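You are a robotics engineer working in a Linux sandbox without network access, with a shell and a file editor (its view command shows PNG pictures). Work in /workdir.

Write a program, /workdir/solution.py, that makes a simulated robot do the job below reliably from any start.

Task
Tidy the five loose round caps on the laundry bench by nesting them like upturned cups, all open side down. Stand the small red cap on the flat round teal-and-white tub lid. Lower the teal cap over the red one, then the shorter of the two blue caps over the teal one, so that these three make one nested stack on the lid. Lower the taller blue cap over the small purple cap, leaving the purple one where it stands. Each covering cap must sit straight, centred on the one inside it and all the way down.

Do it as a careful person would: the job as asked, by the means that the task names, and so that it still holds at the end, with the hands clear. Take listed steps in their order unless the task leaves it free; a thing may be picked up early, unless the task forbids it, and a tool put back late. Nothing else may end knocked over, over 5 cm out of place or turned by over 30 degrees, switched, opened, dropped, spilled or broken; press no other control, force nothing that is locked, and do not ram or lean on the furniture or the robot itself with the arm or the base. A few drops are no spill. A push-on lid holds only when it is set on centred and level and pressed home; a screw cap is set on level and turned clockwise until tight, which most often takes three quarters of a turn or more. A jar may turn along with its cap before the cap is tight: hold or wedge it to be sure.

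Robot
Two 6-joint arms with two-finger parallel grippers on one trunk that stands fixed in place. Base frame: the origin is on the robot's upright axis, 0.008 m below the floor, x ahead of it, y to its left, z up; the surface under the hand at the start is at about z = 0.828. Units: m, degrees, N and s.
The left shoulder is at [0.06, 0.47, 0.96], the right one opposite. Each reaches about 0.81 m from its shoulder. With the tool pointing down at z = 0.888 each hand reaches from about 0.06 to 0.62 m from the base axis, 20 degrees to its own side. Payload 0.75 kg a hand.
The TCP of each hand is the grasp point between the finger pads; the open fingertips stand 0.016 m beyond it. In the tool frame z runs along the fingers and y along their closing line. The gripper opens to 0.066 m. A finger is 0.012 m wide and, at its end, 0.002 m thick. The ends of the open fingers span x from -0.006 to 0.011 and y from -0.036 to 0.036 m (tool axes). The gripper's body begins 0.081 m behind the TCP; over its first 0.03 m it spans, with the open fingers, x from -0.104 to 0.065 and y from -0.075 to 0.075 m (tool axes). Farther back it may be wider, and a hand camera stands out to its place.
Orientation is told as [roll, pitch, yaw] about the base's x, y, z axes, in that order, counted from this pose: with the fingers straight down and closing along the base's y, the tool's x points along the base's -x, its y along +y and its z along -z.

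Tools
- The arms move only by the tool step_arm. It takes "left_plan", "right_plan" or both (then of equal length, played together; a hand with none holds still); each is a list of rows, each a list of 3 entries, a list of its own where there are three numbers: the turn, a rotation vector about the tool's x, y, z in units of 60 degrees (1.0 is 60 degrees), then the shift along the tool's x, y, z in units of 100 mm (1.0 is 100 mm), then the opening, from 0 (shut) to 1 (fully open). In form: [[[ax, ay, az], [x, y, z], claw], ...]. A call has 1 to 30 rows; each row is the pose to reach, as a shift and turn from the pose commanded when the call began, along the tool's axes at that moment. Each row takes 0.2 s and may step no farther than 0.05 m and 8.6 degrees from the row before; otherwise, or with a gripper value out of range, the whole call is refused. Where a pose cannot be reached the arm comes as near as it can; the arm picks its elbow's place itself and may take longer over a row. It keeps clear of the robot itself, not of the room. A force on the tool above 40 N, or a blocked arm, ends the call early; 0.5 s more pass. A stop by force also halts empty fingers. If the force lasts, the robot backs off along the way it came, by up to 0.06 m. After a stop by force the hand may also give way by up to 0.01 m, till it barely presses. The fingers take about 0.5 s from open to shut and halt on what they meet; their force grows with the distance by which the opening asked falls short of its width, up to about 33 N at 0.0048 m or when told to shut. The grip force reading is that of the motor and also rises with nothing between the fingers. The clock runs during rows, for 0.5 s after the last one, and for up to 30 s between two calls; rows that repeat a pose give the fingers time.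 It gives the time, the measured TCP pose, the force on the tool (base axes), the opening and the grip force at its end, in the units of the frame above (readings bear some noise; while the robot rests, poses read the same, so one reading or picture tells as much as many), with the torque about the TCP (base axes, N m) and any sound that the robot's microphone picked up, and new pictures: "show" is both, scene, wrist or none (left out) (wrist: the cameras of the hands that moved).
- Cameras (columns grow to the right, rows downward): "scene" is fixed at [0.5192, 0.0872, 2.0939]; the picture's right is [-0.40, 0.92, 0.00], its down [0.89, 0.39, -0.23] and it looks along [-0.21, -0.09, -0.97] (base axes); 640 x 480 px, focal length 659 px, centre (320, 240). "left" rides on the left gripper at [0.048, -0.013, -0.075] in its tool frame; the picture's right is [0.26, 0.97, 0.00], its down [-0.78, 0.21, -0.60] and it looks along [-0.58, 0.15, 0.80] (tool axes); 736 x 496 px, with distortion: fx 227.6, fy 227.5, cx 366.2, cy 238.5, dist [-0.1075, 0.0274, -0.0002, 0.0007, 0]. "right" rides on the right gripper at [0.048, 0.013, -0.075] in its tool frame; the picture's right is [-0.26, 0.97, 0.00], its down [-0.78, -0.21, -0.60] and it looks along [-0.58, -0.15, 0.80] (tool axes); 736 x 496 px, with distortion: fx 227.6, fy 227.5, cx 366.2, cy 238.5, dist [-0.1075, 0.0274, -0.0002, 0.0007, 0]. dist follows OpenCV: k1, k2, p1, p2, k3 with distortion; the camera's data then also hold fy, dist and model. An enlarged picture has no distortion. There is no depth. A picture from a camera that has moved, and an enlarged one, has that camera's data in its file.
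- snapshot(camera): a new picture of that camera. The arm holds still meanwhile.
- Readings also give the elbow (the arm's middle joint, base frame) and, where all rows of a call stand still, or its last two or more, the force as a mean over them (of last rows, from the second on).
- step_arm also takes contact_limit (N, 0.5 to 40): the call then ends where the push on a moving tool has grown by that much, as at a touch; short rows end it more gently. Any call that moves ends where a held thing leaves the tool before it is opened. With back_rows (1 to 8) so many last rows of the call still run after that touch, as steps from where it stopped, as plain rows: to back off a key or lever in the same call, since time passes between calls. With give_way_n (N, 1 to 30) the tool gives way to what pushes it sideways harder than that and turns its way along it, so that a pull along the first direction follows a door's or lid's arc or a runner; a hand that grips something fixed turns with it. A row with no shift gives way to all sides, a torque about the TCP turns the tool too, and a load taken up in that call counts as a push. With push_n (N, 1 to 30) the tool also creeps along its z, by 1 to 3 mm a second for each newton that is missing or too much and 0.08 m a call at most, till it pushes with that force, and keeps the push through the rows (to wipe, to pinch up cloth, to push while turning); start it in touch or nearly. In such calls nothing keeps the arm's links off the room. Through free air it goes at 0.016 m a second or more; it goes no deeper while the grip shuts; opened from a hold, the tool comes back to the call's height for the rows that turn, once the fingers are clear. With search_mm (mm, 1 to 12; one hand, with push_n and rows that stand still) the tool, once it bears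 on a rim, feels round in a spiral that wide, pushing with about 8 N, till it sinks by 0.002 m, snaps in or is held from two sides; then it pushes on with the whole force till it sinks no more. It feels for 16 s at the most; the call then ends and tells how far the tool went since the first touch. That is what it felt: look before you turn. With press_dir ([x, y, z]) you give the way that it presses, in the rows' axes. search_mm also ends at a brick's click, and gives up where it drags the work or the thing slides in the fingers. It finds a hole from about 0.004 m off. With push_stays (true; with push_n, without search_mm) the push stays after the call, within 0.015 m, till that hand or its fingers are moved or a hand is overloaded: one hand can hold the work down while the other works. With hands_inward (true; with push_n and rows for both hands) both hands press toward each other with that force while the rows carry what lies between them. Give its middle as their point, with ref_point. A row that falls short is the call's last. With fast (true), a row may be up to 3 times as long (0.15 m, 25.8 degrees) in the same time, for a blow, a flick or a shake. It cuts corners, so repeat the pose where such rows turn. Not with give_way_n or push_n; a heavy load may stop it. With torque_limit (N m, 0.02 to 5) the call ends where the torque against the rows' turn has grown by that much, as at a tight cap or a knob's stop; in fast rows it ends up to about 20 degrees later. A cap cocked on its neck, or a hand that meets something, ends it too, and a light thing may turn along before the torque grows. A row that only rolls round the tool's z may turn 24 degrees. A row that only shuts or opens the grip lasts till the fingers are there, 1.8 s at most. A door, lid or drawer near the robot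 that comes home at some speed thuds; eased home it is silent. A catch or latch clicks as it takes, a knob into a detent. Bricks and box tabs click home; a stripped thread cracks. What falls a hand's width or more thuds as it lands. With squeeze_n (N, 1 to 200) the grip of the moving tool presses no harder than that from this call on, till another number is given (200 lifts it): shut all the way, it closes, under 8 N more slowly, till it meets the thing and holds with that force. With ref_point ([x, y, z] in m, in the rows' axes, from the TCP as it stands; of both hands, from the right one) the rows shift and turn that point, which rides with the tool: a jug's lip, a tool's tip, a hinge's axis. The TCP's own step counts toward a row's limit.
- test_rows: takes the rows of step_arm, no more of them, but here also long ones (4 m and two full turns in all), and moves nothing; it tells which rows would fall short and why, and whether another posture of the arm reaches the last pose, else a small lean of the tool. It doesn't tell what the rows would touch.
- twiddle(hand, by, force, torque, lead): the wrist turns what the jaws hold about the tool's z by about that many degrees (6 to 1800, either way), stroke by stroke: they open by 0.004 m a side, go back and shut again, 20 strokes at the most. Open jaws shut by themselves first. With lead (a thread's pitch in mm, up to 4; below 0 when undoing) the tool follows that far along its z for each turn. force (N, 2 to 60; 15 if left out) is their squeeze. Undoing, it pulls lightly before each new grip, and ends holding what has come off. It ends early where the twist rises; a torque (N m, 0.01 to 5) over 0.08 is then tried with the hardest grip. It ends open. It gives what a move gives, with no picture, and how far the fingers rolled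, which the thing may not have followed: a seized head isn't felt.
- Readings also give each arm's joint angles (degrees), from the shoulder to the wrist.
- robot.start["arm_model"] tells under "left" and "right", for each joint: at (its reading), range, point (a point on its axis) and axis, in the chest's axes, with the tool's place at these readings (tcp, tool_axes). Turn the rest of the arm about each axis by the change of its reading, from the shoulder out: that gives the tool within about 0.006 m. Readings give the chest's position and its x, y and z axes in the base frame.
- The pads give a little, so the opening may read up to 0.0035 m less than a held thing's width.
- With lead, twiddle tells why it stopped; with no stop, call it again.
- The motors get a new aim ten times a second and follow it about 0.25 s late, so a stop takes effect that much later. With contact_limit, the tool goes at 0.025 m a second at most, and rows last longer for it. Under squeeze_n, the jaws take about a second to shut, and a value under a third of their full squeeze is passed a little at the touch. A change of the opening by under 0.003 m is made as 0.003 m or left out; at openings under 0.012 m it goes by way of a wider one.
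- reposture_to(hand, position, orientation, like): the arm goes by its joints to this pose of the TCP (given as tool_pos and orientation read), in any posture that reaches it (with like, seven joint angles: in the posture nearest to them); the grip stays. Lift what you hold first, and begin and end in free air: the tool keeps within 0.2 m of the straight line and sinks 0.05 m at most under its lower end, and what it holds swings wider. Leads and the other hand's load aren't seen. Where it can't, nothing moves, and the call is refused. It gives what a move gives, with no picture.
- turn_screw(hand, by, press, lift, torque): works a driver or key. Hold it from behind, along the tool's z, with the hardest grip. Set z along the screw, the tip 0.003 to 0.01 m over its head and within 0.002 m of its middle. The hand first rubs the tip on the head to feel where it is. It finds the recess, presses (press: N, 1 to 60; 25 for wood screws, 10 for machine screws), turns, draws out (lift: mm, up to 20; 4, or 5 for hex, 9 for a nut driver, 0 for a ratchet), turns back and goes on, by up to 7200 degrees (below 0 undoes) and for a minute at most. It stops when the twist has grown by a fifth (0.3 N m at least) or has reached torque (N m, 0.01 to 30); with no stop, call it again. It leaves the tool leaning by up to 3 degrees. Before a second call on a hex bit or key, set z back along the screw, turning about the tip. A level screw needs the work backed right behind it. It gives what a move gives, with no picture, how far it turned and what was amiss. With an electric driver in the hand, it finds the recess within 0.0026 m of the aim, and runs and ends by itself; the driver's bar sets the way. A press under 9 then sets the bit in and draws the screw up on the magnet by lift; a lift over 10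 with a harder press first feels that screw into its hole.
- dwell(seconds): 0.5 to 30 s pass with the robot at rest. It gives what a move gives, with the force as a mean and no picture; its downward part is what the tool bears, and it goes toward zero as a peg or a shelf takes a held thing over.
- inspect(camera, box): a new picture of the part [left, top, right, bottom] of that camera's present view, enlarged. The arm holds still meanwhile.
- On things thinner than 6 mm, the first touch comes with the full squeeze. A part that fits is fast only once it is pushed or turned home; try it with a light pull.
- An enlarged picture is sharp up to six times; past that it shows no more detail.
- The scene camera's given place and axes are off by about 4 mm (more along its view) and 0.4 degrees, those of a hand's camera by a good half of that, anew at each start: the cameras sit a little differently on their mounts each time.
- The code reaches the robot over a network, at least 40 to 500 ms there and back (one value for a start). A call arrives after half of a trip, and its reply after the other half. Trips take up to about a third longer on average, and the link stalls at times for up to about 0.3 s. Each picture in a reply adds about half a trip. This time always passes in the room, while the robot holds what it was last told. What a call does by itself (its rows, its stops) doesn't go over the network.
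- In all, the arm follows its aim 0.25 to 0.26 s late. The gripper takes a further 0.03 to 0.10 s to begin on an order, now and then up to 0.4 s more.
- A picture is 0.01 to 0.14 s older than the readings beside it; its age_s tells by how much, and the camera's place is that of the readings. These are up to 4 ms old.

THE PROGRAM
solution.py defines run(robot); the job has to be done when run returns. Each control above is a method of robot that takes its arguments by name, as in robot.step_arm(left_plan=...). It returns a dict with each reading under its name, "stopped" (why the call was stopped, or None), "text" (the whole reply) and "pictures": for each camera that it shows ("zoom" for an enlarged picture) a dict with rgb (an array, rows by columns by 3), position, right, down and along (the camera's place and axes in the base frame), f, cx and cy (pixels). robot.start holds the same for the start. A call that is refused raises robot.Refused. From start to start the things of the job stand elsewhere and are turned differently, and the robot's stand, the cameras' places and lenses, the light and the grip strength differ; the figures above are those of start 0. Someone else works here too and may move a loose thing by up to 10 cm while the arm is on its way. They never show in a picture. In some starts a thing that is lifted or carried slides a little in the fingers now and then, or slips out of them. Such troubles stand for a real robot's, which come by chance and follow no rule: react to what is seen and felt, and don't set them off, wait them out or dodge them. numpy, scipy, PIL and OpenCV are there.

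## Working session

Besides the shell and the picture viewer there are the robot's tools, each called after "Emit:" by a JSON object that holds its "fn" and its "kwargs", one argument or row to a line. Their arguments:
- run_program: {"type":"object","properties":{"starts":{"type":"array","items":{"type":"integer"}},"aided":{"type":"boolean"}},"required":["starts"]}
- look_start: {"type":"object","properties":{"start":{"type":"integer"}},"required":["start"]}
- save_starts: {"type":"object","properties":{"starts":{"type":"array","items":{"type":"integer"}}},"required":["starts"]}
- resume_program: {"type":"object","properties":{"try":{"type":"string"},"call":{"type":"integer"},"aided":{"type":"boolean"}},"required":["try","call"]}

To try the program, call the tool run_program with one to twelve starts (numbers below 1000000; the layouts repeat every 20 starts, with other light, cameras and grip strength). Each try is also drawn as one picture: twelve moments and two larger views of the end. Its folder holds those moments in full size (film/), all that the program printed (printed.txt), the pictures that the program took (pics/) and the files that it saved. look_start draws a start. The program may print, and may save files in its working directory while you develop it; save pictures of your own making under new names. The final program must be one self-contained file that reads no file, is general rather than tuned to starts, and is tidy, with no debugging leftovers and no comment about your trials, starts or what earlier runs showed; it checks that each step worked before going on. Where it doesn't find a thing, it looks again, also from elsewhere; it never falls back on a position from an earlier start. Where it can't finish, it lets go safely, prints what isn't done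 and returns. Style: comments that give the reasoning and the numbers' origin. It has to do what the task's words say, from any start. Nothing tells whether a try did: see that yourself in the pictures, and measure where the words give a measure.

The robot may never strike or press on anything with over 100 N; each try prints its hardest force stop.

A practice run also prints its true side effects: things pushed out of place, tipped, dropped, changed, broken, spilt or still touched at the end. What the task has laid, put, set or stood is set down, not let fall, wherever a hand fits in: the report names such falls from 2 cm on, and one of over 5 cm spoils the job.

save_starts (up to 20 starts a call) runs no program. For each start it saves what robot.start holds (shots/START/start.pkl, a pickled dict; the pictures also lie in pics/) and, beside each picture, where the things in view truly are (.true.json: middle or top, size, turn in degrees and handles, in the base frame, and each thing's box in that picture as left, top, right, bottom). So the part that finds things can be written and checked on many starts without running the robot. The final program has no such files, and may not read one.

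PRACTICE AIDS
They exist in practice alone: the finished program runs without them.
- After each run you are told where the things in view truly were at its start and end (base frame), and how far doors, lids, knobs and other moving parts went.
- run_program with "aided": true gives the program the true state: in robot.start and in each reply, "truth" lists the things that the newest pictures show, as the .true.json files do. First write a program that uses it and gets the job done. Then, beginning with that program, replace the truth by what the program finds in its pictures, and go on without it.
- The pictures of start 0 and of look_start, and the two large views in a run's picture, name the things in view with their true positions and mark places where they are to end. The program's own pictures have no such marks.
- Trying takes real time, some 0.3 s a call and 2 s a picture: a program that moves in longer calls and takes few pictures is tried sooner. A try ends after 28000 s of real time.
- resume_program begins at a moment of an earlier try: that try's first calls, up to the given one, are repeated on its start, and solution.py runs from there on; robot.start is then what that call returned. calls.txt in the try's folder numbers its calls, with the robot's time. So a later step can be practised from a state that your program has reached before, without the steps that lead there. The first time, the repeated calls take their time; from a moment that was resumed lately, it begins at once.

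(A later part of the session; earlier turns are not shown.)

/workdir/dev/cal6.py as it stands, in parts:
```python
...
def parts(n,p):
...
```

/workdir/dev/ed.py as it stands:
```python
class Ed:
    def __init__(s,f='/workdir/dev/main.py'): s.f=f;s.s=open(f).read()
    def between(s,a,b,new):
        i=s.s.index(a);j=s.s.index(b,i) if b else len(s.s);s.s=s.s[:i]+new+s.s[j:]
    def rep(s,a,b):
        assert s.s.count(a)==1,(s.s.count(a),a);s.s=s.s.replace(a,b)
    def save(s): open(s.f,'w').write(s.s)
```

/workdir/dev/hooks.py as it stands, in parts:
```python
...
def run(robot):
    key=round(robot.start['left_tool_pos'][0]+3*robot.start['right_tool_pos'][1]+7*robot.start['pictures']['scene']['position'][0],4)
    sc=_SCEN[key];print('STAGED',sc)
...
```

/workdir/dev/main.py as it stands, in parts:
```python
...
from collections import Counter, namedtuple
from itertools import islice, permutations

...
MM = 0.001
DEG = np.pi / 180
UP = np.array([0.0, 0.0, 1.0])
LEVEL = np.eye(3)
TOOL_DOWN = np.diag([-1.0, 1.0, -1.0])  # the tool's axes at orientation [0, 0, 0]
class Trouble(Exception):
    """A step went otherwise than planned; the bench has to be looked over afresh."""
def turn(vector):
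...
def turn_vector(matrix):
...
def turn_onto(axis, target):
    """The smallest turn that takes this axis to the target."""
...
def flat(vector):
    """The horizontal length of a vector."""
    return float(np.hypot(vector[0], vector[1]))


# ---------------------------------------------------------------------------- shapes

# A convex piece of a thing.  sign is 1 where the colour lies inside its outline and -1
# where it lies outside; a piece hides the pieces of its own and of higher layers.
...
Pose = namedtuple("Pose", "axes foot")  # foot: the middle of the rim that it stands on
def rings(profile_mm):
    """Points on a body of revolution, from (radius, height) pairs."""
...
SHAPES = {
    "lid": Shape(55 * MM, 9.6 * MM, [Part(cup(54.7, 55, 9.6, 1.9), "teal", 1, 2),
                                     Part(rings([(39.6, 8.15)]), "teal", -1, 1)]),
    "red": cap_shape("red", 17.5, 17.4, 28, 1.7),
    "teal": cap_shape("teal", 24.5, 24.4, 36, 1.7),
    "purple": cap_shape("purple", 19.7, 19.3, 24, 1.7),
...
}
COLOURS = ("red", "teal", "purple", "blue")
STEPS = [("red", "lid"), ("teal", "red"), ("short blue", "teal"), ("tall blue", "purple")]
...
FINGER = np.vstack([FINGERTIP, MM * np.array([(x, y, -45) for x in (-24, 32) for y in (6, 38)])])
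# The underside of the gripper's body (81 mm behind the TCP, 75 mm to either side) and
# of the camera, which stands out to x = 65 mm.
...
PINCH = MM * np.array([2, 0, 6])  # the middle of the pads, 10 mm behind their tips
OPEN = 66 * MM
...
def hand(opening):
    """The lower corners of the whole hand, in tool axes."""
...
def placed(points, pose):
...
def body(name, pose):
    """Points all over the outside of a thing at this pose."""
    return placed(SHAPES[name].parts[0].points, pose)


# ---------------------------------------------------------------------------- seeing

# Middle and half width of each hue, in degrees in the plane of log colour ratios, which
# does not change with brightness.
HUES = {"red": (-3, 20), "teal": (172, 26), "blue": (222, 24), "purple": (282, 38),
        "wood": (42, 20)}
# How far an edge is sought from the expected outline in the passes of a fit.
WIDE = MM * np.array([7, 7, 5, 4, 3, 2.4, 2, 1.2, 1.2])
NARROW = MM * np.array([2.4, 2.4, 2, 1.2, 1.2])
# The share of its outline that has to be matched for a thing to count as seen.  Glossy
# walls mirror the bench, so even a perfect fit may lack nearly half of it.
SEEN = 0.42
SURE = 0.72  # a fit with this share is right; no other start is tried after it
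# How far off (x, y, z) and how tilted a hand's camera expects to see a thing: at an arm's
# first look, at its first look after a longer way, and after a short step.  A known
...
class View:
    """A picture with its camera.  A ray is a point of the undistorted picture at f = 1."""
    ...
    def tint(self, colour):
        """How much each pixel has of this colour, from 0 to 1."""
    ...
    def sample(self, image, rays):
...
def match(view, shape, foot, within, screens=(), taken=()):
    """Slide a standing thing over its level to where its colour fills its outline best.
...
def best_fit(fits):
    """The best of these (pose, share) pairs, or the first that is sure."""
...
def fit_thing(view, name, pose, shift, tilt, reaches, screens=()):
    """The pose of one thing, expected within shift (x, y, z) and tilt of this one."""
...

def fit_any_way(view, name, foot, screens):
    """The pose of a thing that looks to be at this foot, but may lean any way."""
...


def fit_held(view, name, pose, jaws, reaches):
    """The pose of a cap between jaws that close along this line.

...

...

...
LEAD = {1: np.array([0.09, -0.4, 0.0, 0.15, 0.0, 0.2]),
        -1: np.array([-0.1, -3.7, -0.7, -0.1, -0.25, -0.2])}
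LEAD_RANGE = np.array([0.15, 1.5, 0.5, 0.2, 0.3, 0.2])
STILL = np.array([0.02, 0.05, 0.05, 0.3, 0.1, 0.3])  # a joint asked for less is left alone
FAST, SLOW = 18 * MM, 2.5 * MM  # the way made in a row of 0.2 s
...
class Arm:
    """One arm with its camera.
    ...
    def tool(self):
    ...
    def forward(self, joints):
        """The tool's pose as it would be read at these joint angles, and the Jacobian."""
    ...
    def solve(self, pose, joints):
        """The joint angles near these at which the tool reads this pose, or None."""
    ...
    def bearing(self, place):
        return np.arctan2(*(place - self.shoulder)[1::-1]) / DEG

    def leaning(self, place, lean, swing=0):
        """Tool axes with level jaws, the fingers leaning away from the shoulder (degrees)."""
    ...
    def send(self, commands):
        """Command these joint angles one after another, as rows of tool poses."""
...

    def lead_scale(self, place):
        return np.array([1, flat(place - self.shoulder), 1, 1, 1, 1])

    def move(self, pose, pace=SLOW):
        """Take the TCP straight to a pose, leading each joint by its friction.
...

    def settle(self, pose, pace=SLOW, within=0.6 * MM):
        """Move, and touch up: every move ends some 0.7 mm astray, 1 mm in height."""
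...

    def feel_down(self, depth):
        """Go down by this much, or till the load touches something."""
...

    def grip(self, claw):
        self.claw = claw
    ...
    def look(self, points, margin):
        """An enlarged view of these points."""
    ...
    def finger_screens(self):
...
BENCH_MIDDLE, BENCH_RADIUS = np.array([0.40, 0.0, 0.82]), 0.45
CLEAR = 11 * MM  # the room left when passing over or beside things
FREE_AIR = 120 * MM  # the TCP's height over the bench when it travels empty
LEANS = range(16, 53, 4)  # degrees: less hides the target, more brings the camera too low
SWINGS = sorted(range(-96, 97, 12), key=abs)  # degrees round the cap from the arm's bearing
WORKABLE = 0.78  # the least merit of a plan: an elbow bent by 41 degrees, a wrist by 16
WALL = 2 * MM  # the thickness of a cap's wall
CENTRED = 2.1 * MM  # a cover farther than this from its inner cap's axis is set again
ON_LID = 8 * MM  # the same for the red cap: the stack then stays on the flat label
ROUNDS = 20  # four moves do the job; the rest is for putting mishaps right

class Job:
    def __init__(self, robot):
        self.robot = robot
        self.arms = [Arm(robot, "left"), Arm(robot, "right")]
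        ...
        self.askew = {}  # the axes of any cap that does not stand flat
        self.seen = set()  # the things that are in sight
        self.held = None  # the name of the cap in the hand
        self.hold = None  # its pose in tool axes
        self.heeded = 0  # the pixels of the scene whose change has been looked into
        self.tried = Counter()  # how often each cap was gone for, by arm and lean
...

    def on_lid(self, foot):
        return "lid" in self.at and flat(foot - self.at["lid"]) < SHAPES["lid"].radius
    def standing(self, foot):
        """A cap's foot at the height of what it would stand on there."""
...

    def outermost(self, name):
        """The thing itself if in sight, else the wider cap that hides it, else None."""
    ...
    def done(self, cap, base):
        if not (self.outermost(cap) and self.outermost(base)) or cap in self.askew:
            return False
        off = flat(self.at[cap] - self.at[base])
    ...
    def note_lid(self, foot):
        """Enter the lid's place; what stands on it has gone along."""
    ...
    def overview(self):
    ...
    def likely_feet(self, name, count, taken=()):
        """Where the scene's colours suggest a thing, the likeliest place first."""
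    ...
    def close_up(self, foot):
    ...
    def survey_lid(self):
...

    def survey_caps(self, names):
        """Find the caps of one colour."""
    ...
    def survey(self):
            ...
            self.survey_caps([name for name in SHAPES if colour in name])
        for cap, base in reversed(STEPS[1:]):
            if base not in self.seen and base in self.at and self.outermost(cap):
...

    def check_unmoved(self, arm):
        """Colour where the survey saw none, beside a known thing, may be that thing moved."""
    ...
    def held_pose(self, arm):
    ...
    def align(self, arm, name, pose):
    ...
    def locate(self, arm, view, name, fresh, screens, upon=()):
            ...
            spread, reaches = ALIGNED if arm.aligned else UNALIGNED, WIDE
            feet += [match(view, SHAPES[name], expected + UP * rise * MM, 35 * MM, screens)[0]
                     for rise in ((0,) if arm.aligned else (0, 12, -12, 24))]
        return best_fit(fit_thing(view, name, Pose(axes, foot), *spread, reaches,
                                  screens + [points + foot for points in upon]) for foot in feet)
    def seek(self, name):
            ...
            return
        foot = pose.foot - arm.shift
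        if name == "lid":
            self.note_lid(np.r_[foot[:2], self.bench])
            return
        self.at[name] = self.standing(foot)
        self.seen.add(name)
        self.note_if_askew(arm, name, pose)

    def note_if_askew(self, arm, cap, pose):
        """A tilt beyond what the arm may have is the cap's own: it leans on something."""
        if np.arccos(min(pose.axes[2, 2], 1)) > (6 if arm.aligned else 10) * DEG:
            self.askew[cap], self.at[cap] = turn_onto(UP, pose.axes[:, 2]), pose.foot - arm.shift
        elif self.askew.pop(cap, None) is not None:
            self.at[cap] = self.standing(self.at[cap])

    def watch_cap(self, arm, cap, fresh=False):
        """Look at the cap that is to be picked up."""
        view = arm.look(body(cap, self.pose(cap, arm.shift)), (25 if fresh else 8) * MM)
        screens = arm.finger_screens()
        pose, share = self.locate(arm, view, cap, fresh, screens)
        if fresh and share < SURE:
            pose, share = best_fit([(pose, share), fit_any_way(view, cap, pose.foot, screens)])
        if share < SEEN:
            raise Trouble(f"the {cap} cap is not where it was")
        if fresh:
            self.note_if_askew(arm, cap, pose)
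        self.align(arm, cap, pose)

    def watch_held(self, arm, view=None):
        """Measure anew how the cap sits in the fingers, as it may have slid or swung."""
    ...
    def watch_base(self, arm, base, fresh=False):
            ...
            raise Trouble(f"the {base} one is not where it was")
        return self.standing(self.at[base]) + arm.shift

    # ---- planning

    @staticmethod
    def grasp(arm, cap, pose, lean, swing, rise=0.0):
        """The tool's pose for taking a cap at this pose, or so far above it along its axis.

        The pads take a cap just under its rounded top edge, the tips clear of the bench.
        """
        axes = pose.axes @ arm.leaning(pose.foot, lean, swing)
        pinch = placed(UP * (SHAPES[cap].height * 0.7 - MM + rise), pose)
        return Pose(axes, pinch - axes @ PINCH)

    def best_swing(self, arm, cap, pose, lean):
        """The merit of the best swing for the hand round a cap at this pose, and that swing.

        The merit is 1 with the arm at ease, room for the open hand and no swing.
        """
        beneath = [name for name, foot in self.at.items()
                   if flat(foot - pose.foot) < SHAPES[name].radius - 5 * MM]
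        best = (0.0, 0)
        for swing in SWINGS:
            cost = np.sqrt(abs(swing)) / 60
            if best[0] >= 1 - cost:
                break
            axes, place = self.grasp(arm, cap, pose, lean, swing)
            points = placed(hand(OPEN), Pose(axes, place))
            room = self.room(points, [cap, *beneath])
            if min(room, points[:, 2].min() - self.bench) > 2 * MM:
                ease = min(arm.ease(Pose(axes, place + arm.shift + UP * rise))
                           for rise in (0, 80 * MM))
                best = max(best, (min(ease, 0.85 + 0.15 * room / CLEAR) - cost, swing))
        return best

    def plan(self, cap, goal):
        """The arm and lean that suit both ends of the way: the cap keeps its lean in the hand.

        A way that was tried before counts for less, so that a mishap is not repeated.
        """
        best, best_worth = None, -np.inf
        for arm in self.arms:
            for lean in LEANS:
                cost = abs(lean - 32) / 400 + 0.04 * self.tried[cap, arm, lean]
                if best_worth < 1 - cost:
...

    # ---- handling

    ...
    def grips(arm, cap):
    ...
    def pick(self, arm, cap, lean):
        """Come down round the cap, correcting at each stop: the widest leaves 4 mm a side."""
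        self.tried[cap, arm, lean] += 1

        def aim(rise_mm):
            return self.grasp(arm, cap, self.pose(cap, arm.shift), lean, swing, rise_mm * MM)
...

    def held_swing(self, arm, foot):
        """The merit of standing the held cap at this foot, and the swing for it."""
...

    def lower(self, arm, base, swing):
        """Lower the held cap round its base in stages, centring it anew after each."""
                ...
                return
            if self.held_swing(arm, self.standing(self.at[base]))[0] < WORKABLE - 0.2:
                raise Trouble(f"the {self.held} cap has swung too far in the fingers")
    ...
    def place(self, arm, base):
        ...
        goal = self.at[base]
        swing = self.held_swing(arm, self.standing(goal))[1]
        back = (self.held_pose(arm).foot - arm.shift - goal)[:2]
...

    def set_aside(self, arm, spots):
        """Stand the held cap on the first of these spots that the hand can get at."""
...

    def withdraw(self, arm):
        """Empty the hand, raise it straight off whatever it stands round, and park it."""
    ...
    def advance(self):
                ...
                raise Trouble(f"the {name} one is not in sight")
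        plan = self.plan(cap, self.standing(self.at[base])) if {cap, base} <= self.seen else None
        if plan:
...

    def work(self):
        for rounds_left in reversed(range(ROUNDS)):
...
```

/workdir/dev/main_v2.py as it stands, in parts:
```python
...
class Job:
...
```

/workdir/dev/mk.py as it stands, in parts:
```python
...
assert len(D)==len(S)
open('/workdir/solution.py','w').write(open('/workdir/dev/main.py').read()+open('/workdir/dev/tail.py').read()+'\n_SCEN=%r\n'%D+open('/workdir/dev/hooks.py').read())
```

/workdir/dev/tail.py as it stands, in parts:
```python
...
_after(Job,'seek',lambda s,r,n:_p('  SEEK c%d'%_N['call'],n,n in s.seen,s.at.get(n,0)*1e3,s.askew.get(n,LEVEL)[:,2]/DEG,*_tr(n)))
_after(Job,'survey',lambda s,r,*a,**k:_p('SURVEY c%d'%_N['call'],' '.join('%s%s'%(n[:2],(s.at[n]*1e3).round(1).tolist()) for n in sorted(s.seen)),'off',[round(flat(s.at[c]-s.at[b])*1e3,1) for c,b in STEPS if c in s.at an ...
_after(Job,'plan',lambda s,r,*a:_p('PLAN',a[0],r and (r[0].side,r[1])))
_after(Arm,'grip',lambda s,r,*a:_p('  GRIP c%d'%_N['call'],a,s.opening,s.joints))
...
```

```bash
cd /workdir; cp dev/main.py dev/main_v4.py; python - <<'E'
import sys;sys.path.insert(0,'dev')
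from ed import Ed
e=Ed()
e.between("# The underside of the gripper's body","PINCH =",'''# The underside of the gripper's body (81 mm behind the TCP, 75 mm to either side), of
# its motor, which stands out to x = -104 mm, and of the camera, out to x = 65 mm.
GRIPPER = MM * np.array([*product((-35, 35), range(-75, 76, 25), (-81, -111)),
                         *product((-70, -104), (-28, 0, 28), (-81, -111)),
                         *product((65,), (-25, 0, 25), (-75, -95))])
''')
e.rep("import islice, permutations","import islice, permutations, product")
e.rep('''    return placed(SHAPES[name].parts[0].points, pose)
''','''    return placed(SHAPES[name].parts[0].points, pose)


def tipped(name, middle, tilt, heading):
    """The pose of a cap with its middle here and its closed end tilted toward a heading."""
    axes = turn(tilt * DEG * np.array([-np.sin(heading * DEG), np.cos(heading * DEG), 0]))
    return Pose(axes, middle - axes[:, 2] * SHAPES[name].height / 2)


def on_side(name, spot, heading):
    """The pose of a cap that lies on its side on this spot."""
    return tipped(name, spot + UP * SHAPES[name].radius, 90, heading)


def lies(pose):
    return pose.axes[2, 2] < 0.5
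''')
e.rep('''    return float(np.hypot(vector[0], vector[1]))
''','''    return float(np.hypot(vector[0], vector[1]))


def heading_of(vector):
    return np.arctan2(vector[1], vector[0]) / DEG
''')
e.between("def fit_any_way","def fit_held",'''def fit_any_way(view, name, pose, screens):
    """The pose of a thing that looks to be about at this one, but may lean any way."""
    middle = placed(UP * SHAPES[name].height / 2, pose)
    ways = [(0, 0), *product((18, 40), range(0, 360, 60)), *product((90,), range(0, 180, 30))]
    return best_fit(fit_thing(view, name, tipped(name, middle, *way), [20 * MM] * 3, 15 * DEG,
                              WIDE, screens) for way in ways)


''')
e.rep("        return np.arctan2(*(place - self.shoulder)[1::-1]) / DEG\n","        return heading_of(place - self.shoulder)\n")
e.between("    def move(self","    def settle",'''    def path(self, place, twist, pace):
        """The joint angles, a row apart, on a straight way to this place; None if it has gaps."""
        start, joints = self.reading, [self.joints]
        count = int(max(3, np.linalg.norm(place - start.foot) / pace + 1,
                        np.linalg.norm(twist) / (4 * DEG) + 1))
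        for part in np.arange(1, count + 1) / count:
            part = (part + np.sin(part * np.pi / 2)) / 2  # eases into the end
            at = start.foot + (place - start.foot) * part
            joints.append(self.solve(Pose(turn(twist * part) @ start.axes, at), joints[-1]))
            if joints[-1] is None:
                return None
        return joints

    def move(self, pose, pace=SLOW):
        """Take the TCP straight to a pose, leading each joint by its friction.

        Without the lead, the shoulder's dead band alone is worth 30 mm of height.
        """
        twist = turn_vector(pose.axes @ self.tool.axes.T)
        path = self.path(pose.foot, twist, pace)
        if not path and np.linalg.norm(twist) > 90 * DEG:  # the wrist's stop is in the way
            path = self.path(pose.foot, twist * (1 - 2 * np.pi / np.linalg.norm(twist)), pace)
        if not path:
            raise Trouble(f"the {self.side} arm cannot reach {np.round(pose.foot, 3).tolist()}")
        lead, commands = self.command - self.joints, []
        for joints, ahead in zip(path, path[1:]):
            ways = np.sign(ahead - joints) * (np.abs(ahead - joints) > STILL / (len(path) - 1))
            scale = np.array([1, flat(self.forward(ahead)[0].foot - self.shoulder), 1, 1, 1, 1])
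            needed = np.select([ways == way for way in self.lead],
                               [value * scale for value in self.lead.values()], lead)
            if np.abs(needed - lead).max() > 0.4:  # take up the slack before going on
                commands.append(joints + 0.8 * needed + 0.2 * lead)
            lead = needed
            commands.append(ahead + lead)
        self.send(commands + commands[-1:])
        shown = (self.command - self.joints) / scale
        for way, value in self.lead.items():
            turned = (ways == way) & ((self.joints - path[0]) * way > 0.15)
            likely = np.clip(shown, LEAD[way] - LEAD_RANGE, LEAD[way] + LEAD_RANGE)
            value[turned] += 0.3 * (likely - value)[turned]

''')
e.between("    def lead_scale","    def path","")
e.between("    def feel_down","    def grip(",'''    def touch_down(self, pose):
        """Go down in steps of 3 mm from above this pose, till the bench bears the load.

        The soft arm then stays behind its aim, at a push too light for the force reading.
        """
        for rise in MM * np.arange(9, -13, -3):
            self.move(Pose(pose.axes, pose.foot + UP * rise))
            if self.tool.foot[2] > pose.foot[2] + rise + 2.5 * MM and rise < 9 * MM:
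                break

''')
e.rep('''        self.seen = set()  # the things that are in sight
''','''        self.seen = set()  # the things that are in sight
        self.upturned = set()  # caps that stand open side up; the map has them as standing
        self.laid = {}  # where the closed end points of a cap that the hand laid on its side
''')
e.rep('''    def on_lid(self, foot):''','''    def note(self, cap, pose):
        """Enter a cap's pose.  Under 6 degrees, a tilt is the camera's and not the cap's."""
        self.askew.pop(cap, None)
        self.at[cap] = self.standing(pose.foot)
        if pose.axes[2, 2] < np.cos(6 * DEG):
            self.askew[cap], self.at[cap] = turn_onto(UP, pose.axes[:, 2]), pose.foot

    def fallen(self, cap):
        return cap in self.upturned or lies(self.pose(cap))

    def on_lid(self, foot):''')
e.rep('''        if not (self.outermost(cap) and self.outermost(base)) or cap in self.askew:
''','''        if not (self.outermost(cap) and self.outermost(base)) or cap in {*self.askew, *self.upturned}:
''')
e.between("    def survey_caps","        for cap, base in reversed(STEPS[1:]):",'''    def fit_lying(self, view, name, foot):
        """A cap on its side near this foot.

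        The outline does not tell its ends apart.  One that toppled off the lid most likely
        points away from it; a wrong guess shows once the cap has been stood on end.
        """
        starts = [on_side(name, self.standing(foot), heading) for heading in range(0, 180, 30)]
        pose, share = best_fit(fit_thing(view, name, start, [10 * MM, 10 * MM, 0.01 * MM],
                                         10 * DEG, WIDE) for start in starts)
        axis, spot = pose.axes[:, 2], self.standing(placed(UP * SHAPES[name].height / 2, pose))
        if axis @ self.laid.get(name, spot - self.at.get("lid", BENCH_MIDDLE)) < 0:
            axis = -axis
        return on_side(name, spot, heading_of(axis)), share * (abs(axis[2]) < 0.5)

    def survey_caps(self, names):
        """Find the caps of one colour."""
        spots = []
        for foot in self.likely_feet(names[0], len(names) + 1):
            view = self.close_up(foot)
            fits = {name: best_fit(fit_one(view, name, foot)
                                   for fit_one in (self.fit_standing, self.fit_lying))
                    for name in names}
            if max(share for _, share in fits.values()) > SEEN:
                spots.append((view, fits))
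            if len(spots) == len(names):
                break
        # From straight above, one blue cap passes for the other, so they are judged together.
        order = max(permutations(names, len(spots)),
                    key=lambda order: sum(fits[name][1] for name, (_, fits) in zip(order, spots)))
        for name, (view, fits) in zip(order, spots):
            self.note(name, fits[name][0])
            self.seen.add(name)
            if name not in self.askew and hollow(view, name, self.pose(name)):
                self.upturned.add(name)

    def survey(self):
        """Bring the map up to date, with both arms parked."""
        self.scene = self.overview()
        was_done = [step for step in STEPS if self.done(*step)]
        self.seen, self.upturned = set(), set()
        self.survey_lid()
        if "lid" not in self.seen:
            self.seek("lid")
        for colour in COLOURS:
            self.survey_caps([name for name in SHAPES if colour in name])
''')
e.rep('''def fit_held(''','''def hollow(view, name, pose):
    """Whether a standing cap shows its inside, which is about half as bright as its rim.

    A closed top is at least as bright as its edge.
    """
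    radius, height, _ = SHAPES[name]
    circles = [rings([(r / MM, height / MM)]) for r in (radius / 2, radius - WALL / 2)]
    rays = np.array([view.rays(placed(circle, pose))[0] for circle in circles])
    middle, rim = np.median(view.sample(view.root, rays).max(2) ** 2, axis=1)
    return middle < 0.8 * rim


def fit_held(''')
e.rep('''WALL = 2 * MM  # the thickness of a cap's wall
''','')
e.rep('''COLOURS = (''','''WALL = 2 * MM  # the thickness of a cap's wall
COLOURS = (''')
e.rep("fit_any_way(view, name, foot, screens)","fit_any_way(view, name, Pose(LEVEL, foot), screens)")
e.between("        foot = pose.foot - arm.shift\n        if name","    def watch_held",'''        foot = pose.foot - arm.shift
        if name == "lid":
            self.note_lid(np.r_[foot[:2], self.bench])
            return
        self.note(name, Pose(LEVEL, foot))
        self.note_tilt(arm, name, pose)
        self.seen.add(name)
        if not self.fallen(name) and hollow(view, name, pose):
            self.upturned.add(name)

    def note_tilt(self, arm, cap, pose):
        """A tilt against the map beyond what the arm may have is the cap's own."""
        if pose.axes[:, 2] @ self.pose(cap).axes[:, 2] < np.cos((6 if arm.aligned else 10) * DEG):
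            self.note(cap, Pose(pose.axes, pose.foot - arm.shift))

    def watch_cap(self, arm, cap, fresh=False):
        """Look at the cap that is to be picked up."""
        view = arm.look(body(cap, self.pose(cap, arm.shift)), (25 if fresh else 8) * MM)
        screens = arm.finger_screens()
        pose, share = self.locate(arm, view, cap, fresh, screens)
        if fresh and share < SURE and not lies(pose):
            pose, share = best_fit([(pose, share), fit_any_way(view, cap, pose, screens)])
        if share < SEEN:
            raise Trouble(f"the {cap} cap is not where it was")
        if fresh:
            self.note_tilt(arm, cap, pose)
        self.align(arm, cap, pose)

''')
e.rep('''            feet += [match(view, SHAPES[name], expected + UP * rise * MM, 35 * MM, screens)[0]
                     for rise in ((0,) if arm.aligned else (0, 12, -12, 24))]
''','''            tip = (axes[:, 2] - UP) * SHAPES[name].height / 2  # colour finds the middle
            feet += [match(view, SHAPES[name], expected + tip + UP * rise * MM, 35 * MM,
                           screens)[0] - tip for rise in ((0,) if arm.aligned else (0, 12, -12, 24))]
''')
e.between("    @staticmethod\n    def grasp","    # ---- handling",'''    @staticmethod
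    def grasp(arm, cap, pose, lean, swing, rise=0.0):
        """The tool's pose for taking a cap at this pose, or so far above that.

        Lean and swing count from the cap's own axis.  The pads take a cap just under its
        rounded top edge, the tips clear of the bench.
        """
        axes = pose.axes @ arm.leaning(pose.foot, lean, swing)
        pinch = placed(UP * (SHAPES[cap].height * 0.7 - MM), pose)
        between_jaws = UP - axes[:, 1] * axes[2, 1]
        return Pose(axes, pinch + between_jaws * rise - axes @ PINCH)

    def best_swing(self, arm, cap, pose, lean):
        """The merit of the best swing for the hand round a cap at this pose, and that swing.

        The merit is 1 with the arm at ease, room for the open hand and no needless swing.
        """
        beneath = [name for name, foot in self.at.items()
                   if flat(foot - pose.foot) < SHAPES[name].radius - 5 * MM]
        costs = {swing: np.sqrt(abs(swing)) / 60 for swing in SWINGS}
        if lies(pose):  # only one swing keeps the jaws level
            costs = {heading_of(pose.axes[:, 2]) - arm.bearing(pose.foot): 0}
        best = (0.0, 0)
        for swing, cost in costs.items():
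            if best[0] >= 1 - cost:
                break
            axes, place = self.grasp(arm, cap, pose, lean, swing)
            points = placed(hand(OPEN), Pose(axes, place))
            room = self.room(points, [cap, *beneath])
            if min(room, points[:, 2].min() - self.bench) > 2 * MM:
                ease = min(arm.ease(Pose(axes, place + arm.shift + UP * rise))
                           for rise in (0, 80 * MM))
                best = max(best, (min(ease, 0.85 + 0.15 * room / CLEAR) - cost, swing))
        return best

    def plan(self, cap, goals):
        """The first of these poses that the cap can be taken to, with the arm and lean for it.

        They have to suit both ends of the way, as the cap keeps its lean in the hand.  A way
        that was tried before counts for less, so that a mishap is not repeated.
        """
        starts = {(arm, lean): self.best_swing(arm, cap, self.pose(cap), lean)[0]
                  for arm in self.arms for lean in LEANS}
        for goal in goals:
            worth = {}
            for (arm, lean), merit in starts.items():
                if merit > WORKABLE:
                    merit = min(merit, self.best_swing(arm, cap, goal, lean)[0])
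                if merit > WORKABLE:
                    cost = abs(lean - 32) / 400 + 0.04 * self.tried[cap, arm, lean]
                    worth[goal.foot.tobytes(), arm, lean] = merit - cost
            if worth:
                return Plan(goal, *max(worth, key=worth.get)[1:])
        return None

    def free_spots(self, cap, near):
        """Places on bare wood with room for a hand round the cap, the nearest first."""
        grid = np.mgrid[-6:7, -6:7].reshape(2, -1).T * 40 * MM
        patch = rings([(radius, 0) for radius in (15, 30, 45)])
        for step in sorted(grid, key=flat):
            foot = np.r_[near[:2] + step, self.bench]
            wood = self.scene.sample(self.scene.tint("wood"), self.scene.rays(patch + foot)[0][None])
            if (wood > 0).mean() > 0.95 and self.room(patch + foot, [cap]) > 5 * MM:
                yield foot

    def rests(self, cap, near):
        """Poses on free spots that get a cap on its way, the best first.

        One grasp gives a quarter turn at most: from open side up to lying, or from lying to
        standing.  A cap that lies awkwardly for that is first laid where it can be done.
        """
        spots = list(self.free_spots(cap, near))
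        if cap not in self.upturned:
            yield from (Pose(LEVEL, spot) for spot in spots)
        if self.fallen(cap):
            for spot, heading in product(spots, range(0, 360, 30)):
                if any(self.best_swing(arm, cap, on_side(cap, spot, heading), 52)[0] > 0.95
                       for arm in self.arms):
                    yield on_side(cap, spot, heading + 180 * (cap in self.upturned))

''')
e.rep("worth[goal.foot.tobytes(), arm, lean]","worth[arm, lean]")
e.rep("*max(worth, key=worth.get)[1:])","*max(worth, key=worth.get))")
e.rep('''LEANS = range(16, 53, 4)  # degrees: less hides the target, more brings the camera too low
''','''# Degrees between the fingers and a cap's axis.  Under 16 hides the target, and over 60
# brings the camera too low, except with a cap on its side.
LEANS = [*range(16, 61, 4), 90, 120]
''')
e.rep('''

class Job:''','''
Plan = namedtuple("Plan", "goal arm lean")


class Job:''')
e.rep('''        self.tried[cap, arm, lean] += 1
''','''        self.tried[cap, arm, lean] += 1
        arm.aligned &= not lies(self.pose(cap))  # the errors differ in so different a posture
''')
e.between("    def held_swing","    def lower(",'''    def held_swing(self, arm, goal):
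        """The merit of bringing the held cap to this pose, and the swing for it."""
        axis = self.hold.axes[:, 2]
        return self.best_swing(arm, self.held, goal, np.arctan2(-axis[0], -axis[2]) / DEG)

    def aim_held(self, arm, foot, swing, tilt=LEVEL):
        """The tool's pose that has the held cap upright, or so tilted, with its rim at foot."""
        axes = self.hold.axes.T
        axes = tilt @ turn(UP * (arm.bearing(foot) + swing + 90 - heading_of(axes[:, 1])) * DEG) @ axes
        return Pose(axes, foot - axes @ self.hold.foot)

    def carry(self, arm, goal, swing, tilt=LEVEL):
        """Lift the held cap no higher than the things on its way ask for, and take it there."""
        for _ in range(3):
            load = np.vstack([hand(arm.opening), body(self.held, self.hold)[::4], self.hold.foot])
            start = arm.tool
            axes, place = self.aim_held(arm, goal + arm.shift, swing, tilt)
            above, twist = np.r_[start.foot[:2], place[2]], turn_vector(axes @ start.axes.T)
            swept = np.vstack([load @ (turn(twist * part) @ start.axes).T + (place - above) * part
                               for part in np.linspace(0, 1, 20)]) + above - arm.shift
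            rise = max(0.0, self.bench + CLEAR / 2 - swept[:, 2].min())
            while self.room(swept + UP * rise, [self.held]) < CLEAR - 2 * MM:
                rise += 2 * MM
            rise += CLEAR * self.fallen(self.held)  # a quarter turn changes the arm's errors
            if above[2] + rise < start.foot[2] + 3 * MM:
                break
            arm.settle(Pose(start.axes, above + UP * rise), 2 * SLOW, within=1.5 * MM)
            self.watch_held(arm)
        arm.settle(Pose(axes, place + UP * rise), FAST / 2, within=1.5 * MM)

''')
e.rep("self.held_swing(arm, self.standing(self.at[base]))[0]","self.held_swing(arm, self.seat(base))[0]")
e.rep("self.held_swing(arm, self.standing(goal))[1]","self.held_swing(arm, self.seat(base))[1]")
e.rep("        return self.standing(self.at[base]) + arm.shift\n","        return self.seat(base).foot + arm.shift\n")
e.rep('''    def outermost(self, name):''','''    def seat(self, base):
        """The pose of a cap that is seated on or over this thing."""
        return Pose(LEVEL, self.standing(self.at[base]))

    def outermost(self, name):''')
e.between("    def set_aside","    def withdraw",'''    def set_aside(self, arm, rests):
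        """Put the held cap down at the first of these poses that the hand can get at."""
        for rest in rests:
            merit, swing = self.held_swing(arm, rest)
            if merit > WORKABLE - 0.1:  # the arm's bend was less well known when planning
                self.carry(arm, rest.foot + UP * CLEAR, swing, rest.axes)
                self.watch_held(arm)
                arm.touch_down(self.aim_held(arm, rest.foot + arm.shift, swing, rest.axes))
                self.laid = {}
                if lies(rest):
                    self.laid[self.held] = rest.axes[:, 2] * (-1 if self.held in self.upturned else 1)
                arm.aligned &= not self.fallen(self.held)
                self.let_go(arm)
                return
        raise Trouble(f"there is no free spot for the {self.held} cap")

    def put_down(self, arm):
        """Get rid of the held cap after a mishap: on a free spot, or else where it is."""
        try:
            self.scene = self.overview()
            self.set_aside(arm, self.rests(self.held, self.at[self.held]))
        except (Trouble, self.robot.Refused):
            if self.held and self.grips(arm, self.held):
                lowest = body(self.held, self.held_pose(arm))[:, 2].min() - arm.shift[2]
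                arm.touch_down(Pose(arm.tool.axes, arm.tool.foot - UP * (lowest - self.bench)))

    def let_go(self, arm):
        if self.held:
            self.note(self.held, Pose(LEVEL, self.held_pose(arm).foot - arm.shift))
        self.held = None
        arm.grip(1.0)

''')
e.between("        plan = self.plan(cap, self.standing(","    def work(",'''        ready = {name for name in (cap, base) if name in self.seen and not self.fallen(name)}
        plan = self.plan(cap, [self.seat(base)]) if ready == {cap, base} else None
        if plan:
            self.pick(plan.arm, cap, plan.lean)
            self.place(plan.arm, base)
            return
        # One of the two is covered or has fallen over, or no one hand spans the way.
        cap = self.outermost(cap if base in ready else base)
        plan = self.plan(cap, self.rests(cap, self.at[base]))
        if not plan:
            raise Trouble(f"no hand can get at the {cap} cap")
        self.pick(plan.arm, cap, plan.lean)
        self.set_aside(plan.arm, [plan.goal])

''')
e.rep("import islice, permutations, product","import permutations, product")
e.between("    def touch_down","    def grip(",'''    def touch_down(self, pose):
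        """Go down to this pose, or 12 mm beyond, in 3 mm steps till something bears the load.

        The soft arm then stays behind its aim, at a push too light for the force reading.
        """
        for rise in np.arange(self.tool.foot[2] - pose.foot[2] - 3 * MM, -12 * MM, -3 * MM):
            self.move(Pose(pose.axes, pose.foot + UP * rise))
            if self.tool.foot[2] > pose.foot[2] + rise + 3 * MM:
                break

''')
e.save()
E
cat dev/t_plan.py
```

```text
import sys,json,time;sys.path.insert(0,'dev')
from rp import *
class R: pass
def mk(s):
    r=R();r.start=pickle.load(open(f'shots/{s}/start.pkl','rb'));j=Job(r)
    T=[t for t in json.load(open(f'shots/{s}/pics/000_scene.true.json'))['things'] if t['name']=='lid']
    for n,t in zip(['red','lid','teal','short blue','tall blue','purple'],T): j.at[n]=np.r_[t['centre'][:2],t['foot_top_z'][0]]
    j.bench=j.at['lid'][2];return j
if __name__=='__main__':
  for s in range(0,20,3):
    j=mk(s);o=[];t=time.time()
    for c,b in STEPS:
        p=j.plan(c,j.at[b])
        o.append(p and p[0].side[0]+str(p[1])+''.join(' %.2f/%d'%x for x in (j.best_swing(p[0],c,Pose(LEVEL,e),p[1]) for e in (j.at[c],j.at[b]))))
        j.at[c]=j.standing(j.at[b])
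    print(s,*o,'%.1f'%(time.time()-t),sep=' | ')
```

```bash
cd /workdir; cat > dev/t_right.py <<'E'
import sys,json,time,collections;sys.path.insert(0,'dev')
from t_plan import *
rng=np.random.default_rng(int(sys.argv[1]))
S={}
op=Arm.path
def path(s,*a):
    p=op(s,*a);s.last=p;return p
def send(s,c):
    s.parked=False;p=np.array(s.last);j=S['job']
    S['jump']=max(S['jump'],np.abs(np.diff(p,axis=0)).max());S['j5']=min(S['j5'],p[:,4].min());S['el']=min(S['el'],p[:,2].min())
    for q in p[::2]:
        t=s.forward(q)[0];pts=placed(hand(s.opening),t)
        S['room']=min(S['room'],j.room(pts,[S['cap']]),pts[:,2].min()-j.bench)
        if j.held and S.get('carry') and q is not p[0] and flat(t.foot-s.reading.foot)>.003:
            pts=placed(body(j.held,j.hold),t);S['croom']=min(S['croom'],j.room(pts,[S['cap']]),pts[:,2].min()-j.bench)
    s.joints=s.command=p[-1];s.reading=s.forward(p[-1])[0]
def park(s):
    s.joints=s.command=s.solve(Pose(TOOL_DOWN,s.home),np.array([0,20,90,0,40,0.]));s.reading=Pose(TOOL_DOWN,s.home);s.parked=True
def grip(s,c): s.claw=c;s.opening=OPEN if c else 2*SHAPES[S['cap']].radius
Arm.path,Arm.send,Arm.park,Arm.grip=path,send,park,grip
Arm.touch_down=lambda s,p:s.move(p)
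for k in ('watch_cap','watch_held','check_unmoved'):setattr(Job,k,lambda *a,**k:None)
oc=Job.carry
def carry(*a): S['carry']=1;oc(*a);S['carry']=0
Job.carry=carry
opl=Job.plan
def plan(s,c,g):
    p=opl(s,c,g);S['plan']=p;return p
Job.plan=plan
C=collections.Counter()
for it in range(int(sys.argv[2])):
    st=rng.integers(20);j=mk(st);j.scene=View(j.robot.start['pictures']['scene']);j.robot.Refused=KeyError
    fs=sorted(glob.glob(f'runs/0*_start{st}/pics/*_scene.png'));fs=[f for f in fs if f.split('/')[1]==fs[-1].split('/')[1]]
    p=json.load(open(fs[1].replace('.png','.json')));p['rgb']=cv2.imread(fs[1])[:,:,::-1].copy();j.scene=View(p)
    for a in j.arms:a.park()
    k=rng.integers(4);cap,base=STEPS[k];j.seen=set(SHAPES)
    for c,b in STEPS[:k]:
        j.at[c]=j.seat(b).foot
        if b!='lid':j.seen.discard(b)
    up=rng.random()<.35
    while 1:
        a=rng.uniform(0,6.3);spot=j.at[base]*[1,1,0]+UP*j.bench+rng.uniform(.05,.16)*np.array([np.cos(a),np.sin(a),0])
        pose=Pose(LEVEL,spot) if up else on_side(cap,spot,a/DEG+rng.uniform(-90,90))
        if j.room(body(cap,pose),[cap])>0.001 and spot[0]>j.at['purple'][0]-.04:break
    j.note(cap,pose);j.upturned={cap} if up else set();out=[];S.update(job=j,cap=cap,jump=0,j5=99,el=99,room=9,croom=9);t=time.time();res='loop'
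    try:
        for n in range(4):
            j.advance();p=S['plan'];j.withdraw(p.arm);out.append((p.arm.side[0],p.lean,int(flat(p.goal.foot-j.at[base])*1e3)))
            if not lies(p.goal):res='ok';break
            j.upturned=set();j.note(cap,on_side(cap,j.standing(placed(UP*SHAPES[cap].height/2,p.goal)),heading_of(j.laid[cap])))
    except Trouble as e: res=str(e)
    C[res[:14]]+=1
    if res!='ok' or S['jump']>20 or S['j5']<10 or S['el']<40 or S['room']<0.002 or S['croom']<0.002:print(st,cap,'UP' if up else int(heading_of(pose.axes[:,2])),spot[:2],out,res,'jump %d j5 %d el %d room %d %d t%.0f'%(S['jump'],S['j5'],S['el'],S['room']*1e3,S['croom']*1e3,time.time()-t))
print(C)
E
sed -i "s/p=j.plan(c,j.at\[b\])/p=j.plan(c,[j.seat(b)])[1:]/" dev/t_plan.py; python dev/t_plan.py; time python dev/t_right.py 0 60
```

```text
0 | r36 1.00/0 1.00/0 | l28 1.00/0 1.00/0 | r28 1.00/0 1.00/0 | r24 1.00/0 1.00/0 | 12.3
3 | l20 1.00/0 1.00/0 | l20 1.00/0 1.00/0 | r28 1.00/0 1.00/0 | r24 1.00/0 1.00/0 | 10.8
6 | l24 1.00/0 1.00/0 | l24 1.00/0 1.00/0 | r36 0.90/-36 0.95/0 | r28 1.00/0 1.00/0 | 14.3
9 | l24 1.00/0 1.00/0 | l28 1.00/0 1.00/0 | r36 0.90/-36 1.00/0 | r28 1.00/0 1.00/0 | 15.4
12 | l20 1.00/0 1.00/0 | l24 1.00/0 1.00/0 | r32 0.99/0 0.91/0 | r24 1.00/0 1.00/0 | 12.3
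15 | l20 1.00/0 1.00/0 | l24 1.00/0 1.00/0 | r40 0.92/24 1.00/0 | r28 1.00/0 1.00/0 | 13.3
18 | r32 0.99/0 1.00/0 | l20 1.00/0 1.00/0 | r28 1.00/0 1.00/0 | r20 1.00/0 1.00/0 | 9.3
10 short blue -82 [0.63 0.03] [] no hand can get at the short blue cap jump 0 j5 99 el 99 room 9000 9000 t5
1 teal 33 [0.57 0.05] [] no hand can get at the teal cap jump 0 j5 99 el 99 room 9000 9000 t2
0 red -8 [ 0.46 -0.07] [] no hand can get at the red cap jump 0 j5 99 el 99 room 9000 9000 t2
1 red UP [0.47 0.13] [('l', 48, 105), ('l', 60, 120)] ok jump 27 j5 9 el 55 room 4 16 t3
12 red 56 [0.52 0.03] [] no hand can get at the red cap jump 0 j5 99 el 99 room 9000 9000 t3
16 short blue 150 [0.37 0.19] [('l', 60, 120)] ok jump 28 j5 14 el 99 room 12 16 t0
2 red 178 [0.45 0.21] [] no hand can get at the red cap jump 0 j5 99 el 99 room 9000 9000 t2
6 teal -121 [ 0.48 -0.01] [] no hand can get at the teal cap jump 0 j5 99 el 99 room 9000 9000 t4
15 short blue 44 [0.59 0.17] [] no hand can get at the short blue cap jump 0 j5 99 el 99 room 9000 9000 t4
8 red -39 [0.59 0.04] [] no hand can get at the red cap jump 0 j5 99 el 99 room 9000 9000 t5
2 red 168 [0.4  0.01] [] no hand can get at the red cap jump 0 j5 99 el 99 room 9000 9000 t2
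8 teal 63 [0.6  0.05] [] no hand can get at the teal cap jump 0 j5 99 el 99 room 9000 9000 t6
0 teal 37 [ 0.55 -0.01] [] no hand can get at the teal cap jump 0 j5 99 el 99 room 9000 9000 t3
16 red -72 [0.45 0.01] [('r', 52, 120)] ok jump 6 j5 25 el 49 room 1 15 t0
18 red -149 [0.33 0.11] [] no hand can get at the red cap jump 0 j5 99 el 99 room 9000 9000 t2
7 red -125 [ 0.47 -0.03] [] no hand can get at the red cap jump 0 j5 99 el 99 room 9000 9000 t14
1 red -130 [ 0.38 -0.1 ] [] no hand can get at the red cap jump 0 j5 99 el 99 room 9000 9000 t1
4 red UP [0.3 0.1] [('l', 48, 105), ('l', 60, 120)] ok jump 29 j5 8 el 67 room 4 16 t1
Counter({'ok': 46, 'no hand can ge': 14})
real	2m5.790s
user	2m2.610s
sys	0m0.203s
```

```bash
cd /workdir; python - <<'E'
import sys;sys.path.insert(0,'dev')
from ed import Ed
e=Ed()
e.between("# Degrees between the fingers and a cap","SWINGS =",'''# Degrees between the fingers and a cap's axis.  Under 16 hides the target, and over 56
# brings the camera too low.  A cap on its side can be taken with the hand either way round.
LEANS = range(16, 57, 4)
SIDE_LEANS = [way * lean for way in (1, -1) for lean in (38, 48, 56, 75, 95, 115, 130)]
''')
e.rep("arm.bearing(pose.foot): 0}","arm.bearing(pose.foot) + 180 * (lean < 0): 0}")
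e.between("        starts = {(arm, lean)","    def free_spots",'''        start = self.pose(cap)
        at_start = lru_cache(None)(lambda arm, lean: self.best_swing(arm, cap, start, lean)[0])
        best, best_worth = None, -np.inf
        for goal in goals:
            for lean, arm in product(SIDE_LEANS if lies(start) else LEANS, self.arms):
                cost = abs(abs(lean) - 32) / 400 + 0.04 * self.tried[cap, arm, lean]
                if best_worth < 1 - cost and at_start(arm, lean) > WORKABLE:
                    merit = min(at_start(arm, lean), self.best_swing(arm, cap, goal, lean)[0])
                    if merit > WORKABLE and merit - cost > best_worth:
                        best, best_worth = Plan(goal, arm, lean), merit - cost
            if best:
                break
        return best

''')
e.rep("from itertools","from functools import lru_cache\nfrom itertools")
e.save()
E
python dev/t_plan.py & python dev/t_right.py 0 60; wait
```

```text
0 | r36 1.00/0 1.00/0 | l28 1.00/0 1.00/0 | r28 1.00/0 1.00/0 | r24 1.00/0 1.00/0 | 5.1
3 | l20 1.00/0 1.00/0 | l20 1.00/0 1.00/0 | r28 1.00/0 1.00/0 | r24 1.00/0 1.00/0 | 6.1
6 | l24 1.00/0 1.00/0 | l24 1.00/0 1.00/0 | r36 0.90/-36 0.95/0 | r28 1.00/0 1.00/0 | 7.0
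9 | l24 1.00/0 1.00/0 | l28 1.00/0 1.00/0 | r36 0.90/-36 1.00/0 | r28 1.00/0 1.00/0 | 6.8
12 | l20 1.00/0 1.00/0 | l24 1.00/0 1.00/0 | r32 0.99/0 0.91/0 | r24 1.00/0 1.00/0 | 7.2
15 | l20 1.00/0 1.00/0 | l24 1.00/0 1.00/0 | r40 0.92/24 1.00/0 | r28 1.00/0 1.00/0 | 7.1
18 | r32 0.99/0 1.00/0 | l20 1.00/0 1.00/0 | r28 1.00/0 1.00/0 | r20 1.00/0 1.00/0 | 5.2
10 short blue -82 [0.63 0.03] [] no hand can get at the short blue cap jump 0 j5 99 el 99 room 9000 9000 t5
1 teal 33 [0.57 0.05] [] no hand can get at the teal cap jump 0 j5 99 el 99 room 9000 9000 t2
0 red -8 [ 0.46 -0.07] [] no hand can get at the red cap jump 0 j5 99 el 99 room 9000 9000 t2
16 short blue 150 [0.37 0.19] [('l', -38, 120)] ok jump 27 j5 13 el 54 room 16 16 t0
2 red 178 [0.45 0.21] [] no hand can get at the red cap jump 0 j5 99 el 99 room 9000 9000 t2
6 teal -121 [ 0.48 -0.01] [('r', -56, 119), ('r', 56, 113)] ok jump 12 j5 14 el 48 room -4 17 t9
15 short blue 44 [0.59 0.17] [] no hand can get at the short blue cap jump 0 j5 99 el 99 room 9000 9000 t5
2 red 168 [0.4  0.01] [] no hand can get at the red cap jump 0 j5 99 el 99 room 9000 9000 t2
8 teal 63 [0.6  0.05] [] no hand can get at the teal cap jump 0 j5 99 el 99 room 9000 9000 t6
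16 red -72 [0.45 0.01] [('r', 48, 120)] ok jump 6 j5 26 el 52 room -1 15 t0
18 red -149 [0.33 0.11] [] no hand can get at the red cap jump 0 j5 99 el 99 room 9000 9000 t5
7 red -125 [ 0.47 -0.03] [] no hand can get at the red cap jump 0 j5 99 el 99 room 9000 9000 t15
Counter({'ok': 51, 'no hand can ge': 9})
```

```bash
cd /workdir; sed -i "s/^        S\['room'\]=min(S\['room'\],\(.*\)$/        S['room']=min(S['room'],\1\n        if min(j.room(pts,[S['cap']]),pts[:,2].min()-j.bench)<0:print('   hit',j.held,t.foot,t.axes[:,2],[n for n in j.at if j.room(pts,set(j.at)-{n})<0],pts[:,2].min()-j.bench)/" dev/t_right.py; python dev/t_right.py 0 60 | grep -v "no hand" | cut -c1-150 | tail -22
```

```text
16 short blue 150 [0.37 0.19] [('l', -38, 120)] ok jump 27 j5 13 el 54 room 16 16 t0
   hit teal [ 0.54 -0.02  0.88] [ 0.7   0.42 -0.58] ['teal', 'short blue'] 0.025136038806933048
   hit teal [ 0.54 -0.02  0.88] [ 0.73  0.41 -0.55] ['teal', 'short blue'] 0.02478427754085144
6 teal -121 [ 0.48 -0.01] [('r', -56, 119), ('r', 56, 113)] ok jump 12 j5 14 el 48 room -4 17 t9
   hit red [ 0.45 -0.    0.84] [-0.2   0.64 -0.74] ['red', 'short blue'] 0.007726594609653303
16 red -72 [0.45 0.01] [('r', 48, 120)] ok jump 6 j5 26 el 52 room -1 15 t0
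```

```bash
cd /workdir; python - <<'E'
import sys;sys.path.insert(0,'dev')
from ed import Ed
e=Ed()
e.rep("rise += CLEAR * self.fallen(self.held)  # a quarter turn changes the arm's errors","rise += 30 * MM * self.fallen(self.held)  # righting it swings the hand widely")
e.save()
e=Ed('dev/hooks.py')
e.rep('''        Job.carry=carry
''','''        Job.carry=carry
        ou=Job.undone
        if name=='tall blue': Job.undone=lambda s:[x for x in ou(s) if x[0]==name]
        else: Job.undone=lambda s:[x for x in ou(s) if STEPS.index(x)<=[c for c,_ in STEPS].index(name)]
        global ROUNDS;ROUNDS=12
''')
e.save()
e=Ed('dev/tail.py')
e.rep("r and (r[0].side,r[1]))","r and (r.arm.side,r.lean),r and r.goal.foot*1e3,r and r.goal.axes[:,2])")
e.rep("for n in sorted(s.seen)),'off'","for n in sorted(s.seen)),s.upturned or '',{n:a[:,2].round(2).tolist() for n,a in s.askew.items()} or '','off'")
e.save()
E
cat > dev/t_survey.py <<'E'
# replays saved scene close-ups through fit_lying: false-positive level
import sys,collections;sys.path.insert(0,'dev')
from t_plan import *
D=collections.defaultdict(list);j=mk(0);j.at={}
for run in sum([sorted(glob.glob(f'runs/{p}*')) for p in sys.argv[1:]],[]):
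    L,Z=load(run);B={}
    for i,l in enumerate(L):
        k=(l[1]['idx'],l[3][0])
        if l[6]=='survey' and l[3][0]!='lid' and l[4][-1]>B.get(k,(-1,))[0]: B[k]=(l[4][-1],i)
    for q,i in list(B.values())[:45]:
        if q>SURE: continue
        l=L[i];v=view(l,Z);n=l[3][0];foot=l[3][1][1];j.bench=foot[2]
        D[n].append((round(j.fit_lying(v,n,foot)[1],2),round(q,2),run[5:],i))
for n,v in D.items():
    v.sort(reverse=True);print(n,len(v),[(float(a),float(b),c,d) for a,b,c,d in v[:5]])
E
python dev/t_survey.py 010 & python dev/t_survey.py 012; wait
```

```text
purple 30 [(0.38, 0.67, '010_start1', 113), (0.34, 0.68, '010_start18', 121), (0.34, 0.67, '010_start18', 3), (0.34, 0.64, '010_start19', 34), (0.34, 0.64, '010_start15', 3)]
tall blue 67 [(0.37, 0.48, '010_start13', 148), (0.36, 0.47, '010_start13', 115), (0.34, 0.57, '010_start12', 123), (0.33, 0.58, '010_start12', 156), (0.32, 0.33, '010_start1', 117)]
short blue 87 [(0.45, 0.64, '010_start14', 74), (0.44, 0.63, '010_start14', 90), (0.44, 0.48, '010_start13', 34), (0.44, 0.46, '010_start13', 73), (0.44, 0.46, '010_start13', 6)]
red 14 [(0.42, 0.69, '010_start1', 29), (0.38, 0.62, '010_start15', 29), (0.37, 0.68, '010_start18', 29), (0.37, 0.64, '010_start2', 29), (0.36, 0.7, '010_start14', 1)]
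teal 57 [(0.45, 0.42, '010_start14', 85), (0.45, 0.42, '010_start14', 69), (0.45, 0.4, '010_start14', 77), (0.44, 0.38, '010_start14', 111), (0.43, 0.43, '010_start14', 93)]
red 23 [(0.37, 0.65, '012_start30', 29), (0.36, 0.71, '012_start31', 43), (0.34, 0.63, '012_start24', 41), (0.33, 0.7, '012_start25', 35), (0.33, 0.67, '012_start21', 27)]
teal 58 [(0.34, 0.18, '012_start30', 252), (0.32, 0.11, '012_start30', 213), (0.3, 0.16, '012_start27', 163), (0.3, 0.15, '012_start31', 161), (0.3, 0.13, '012_start30', 143)]
purple 39 [(0.44, 0.7, '012_start30', 147), (0.4, 0.7, '012_start24', 85), (0.38, 0.69, '012_start24', 3), (0.38, 0.63, '012_start20', 40), (0.38, 0.63, '012_start20', 6)]
short blue 81 [(0.38, 0.43, '012_start22', 8), (0.36, 0.44, '012_start22', 114), (0.36, 0.43, '012_start22', 75), (0.36, 0.42, '012_start22', 41), (0.32, 0.7, '012_start29', 118)]
tall blue 77 [(0.33, 0.61, '012_start27', 172), (0.33, 0.5, '012_start30', 260), (0.33, 0.49, '012_start30', 222), (0.32, 0.56, '012_start28', 141), (0.32, 0.56, '012_start28', 111)]
```

```bash
cd /workdir; python - <<'E'
import sys;sys.path.insert(0,'dev')
from ed import Ed
e=Ed()
e.rep('''        return on_side(name, spot, heading_of(axis)), share * (abs(axis[2]) < 0.5)
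''','''        # Being free to turn, this outline finds up to half its length on a standing cap.
        return on_side(name, spot, heading_of(axis)), share * (share > 0.52 and abs(axis[2]) < 0.5)
''')
e.save()
E
python dev/mk.py "{4:('drop','red',2,0.3),7:('drop','teal',2,0.5),8:('drop','red',2,0.33),9:('drop','tall blue',2,0.45),10:('drop','tall blue',2,0.3),11:('drop','teal',2,0.35)}"
```

```text
(no output)
```

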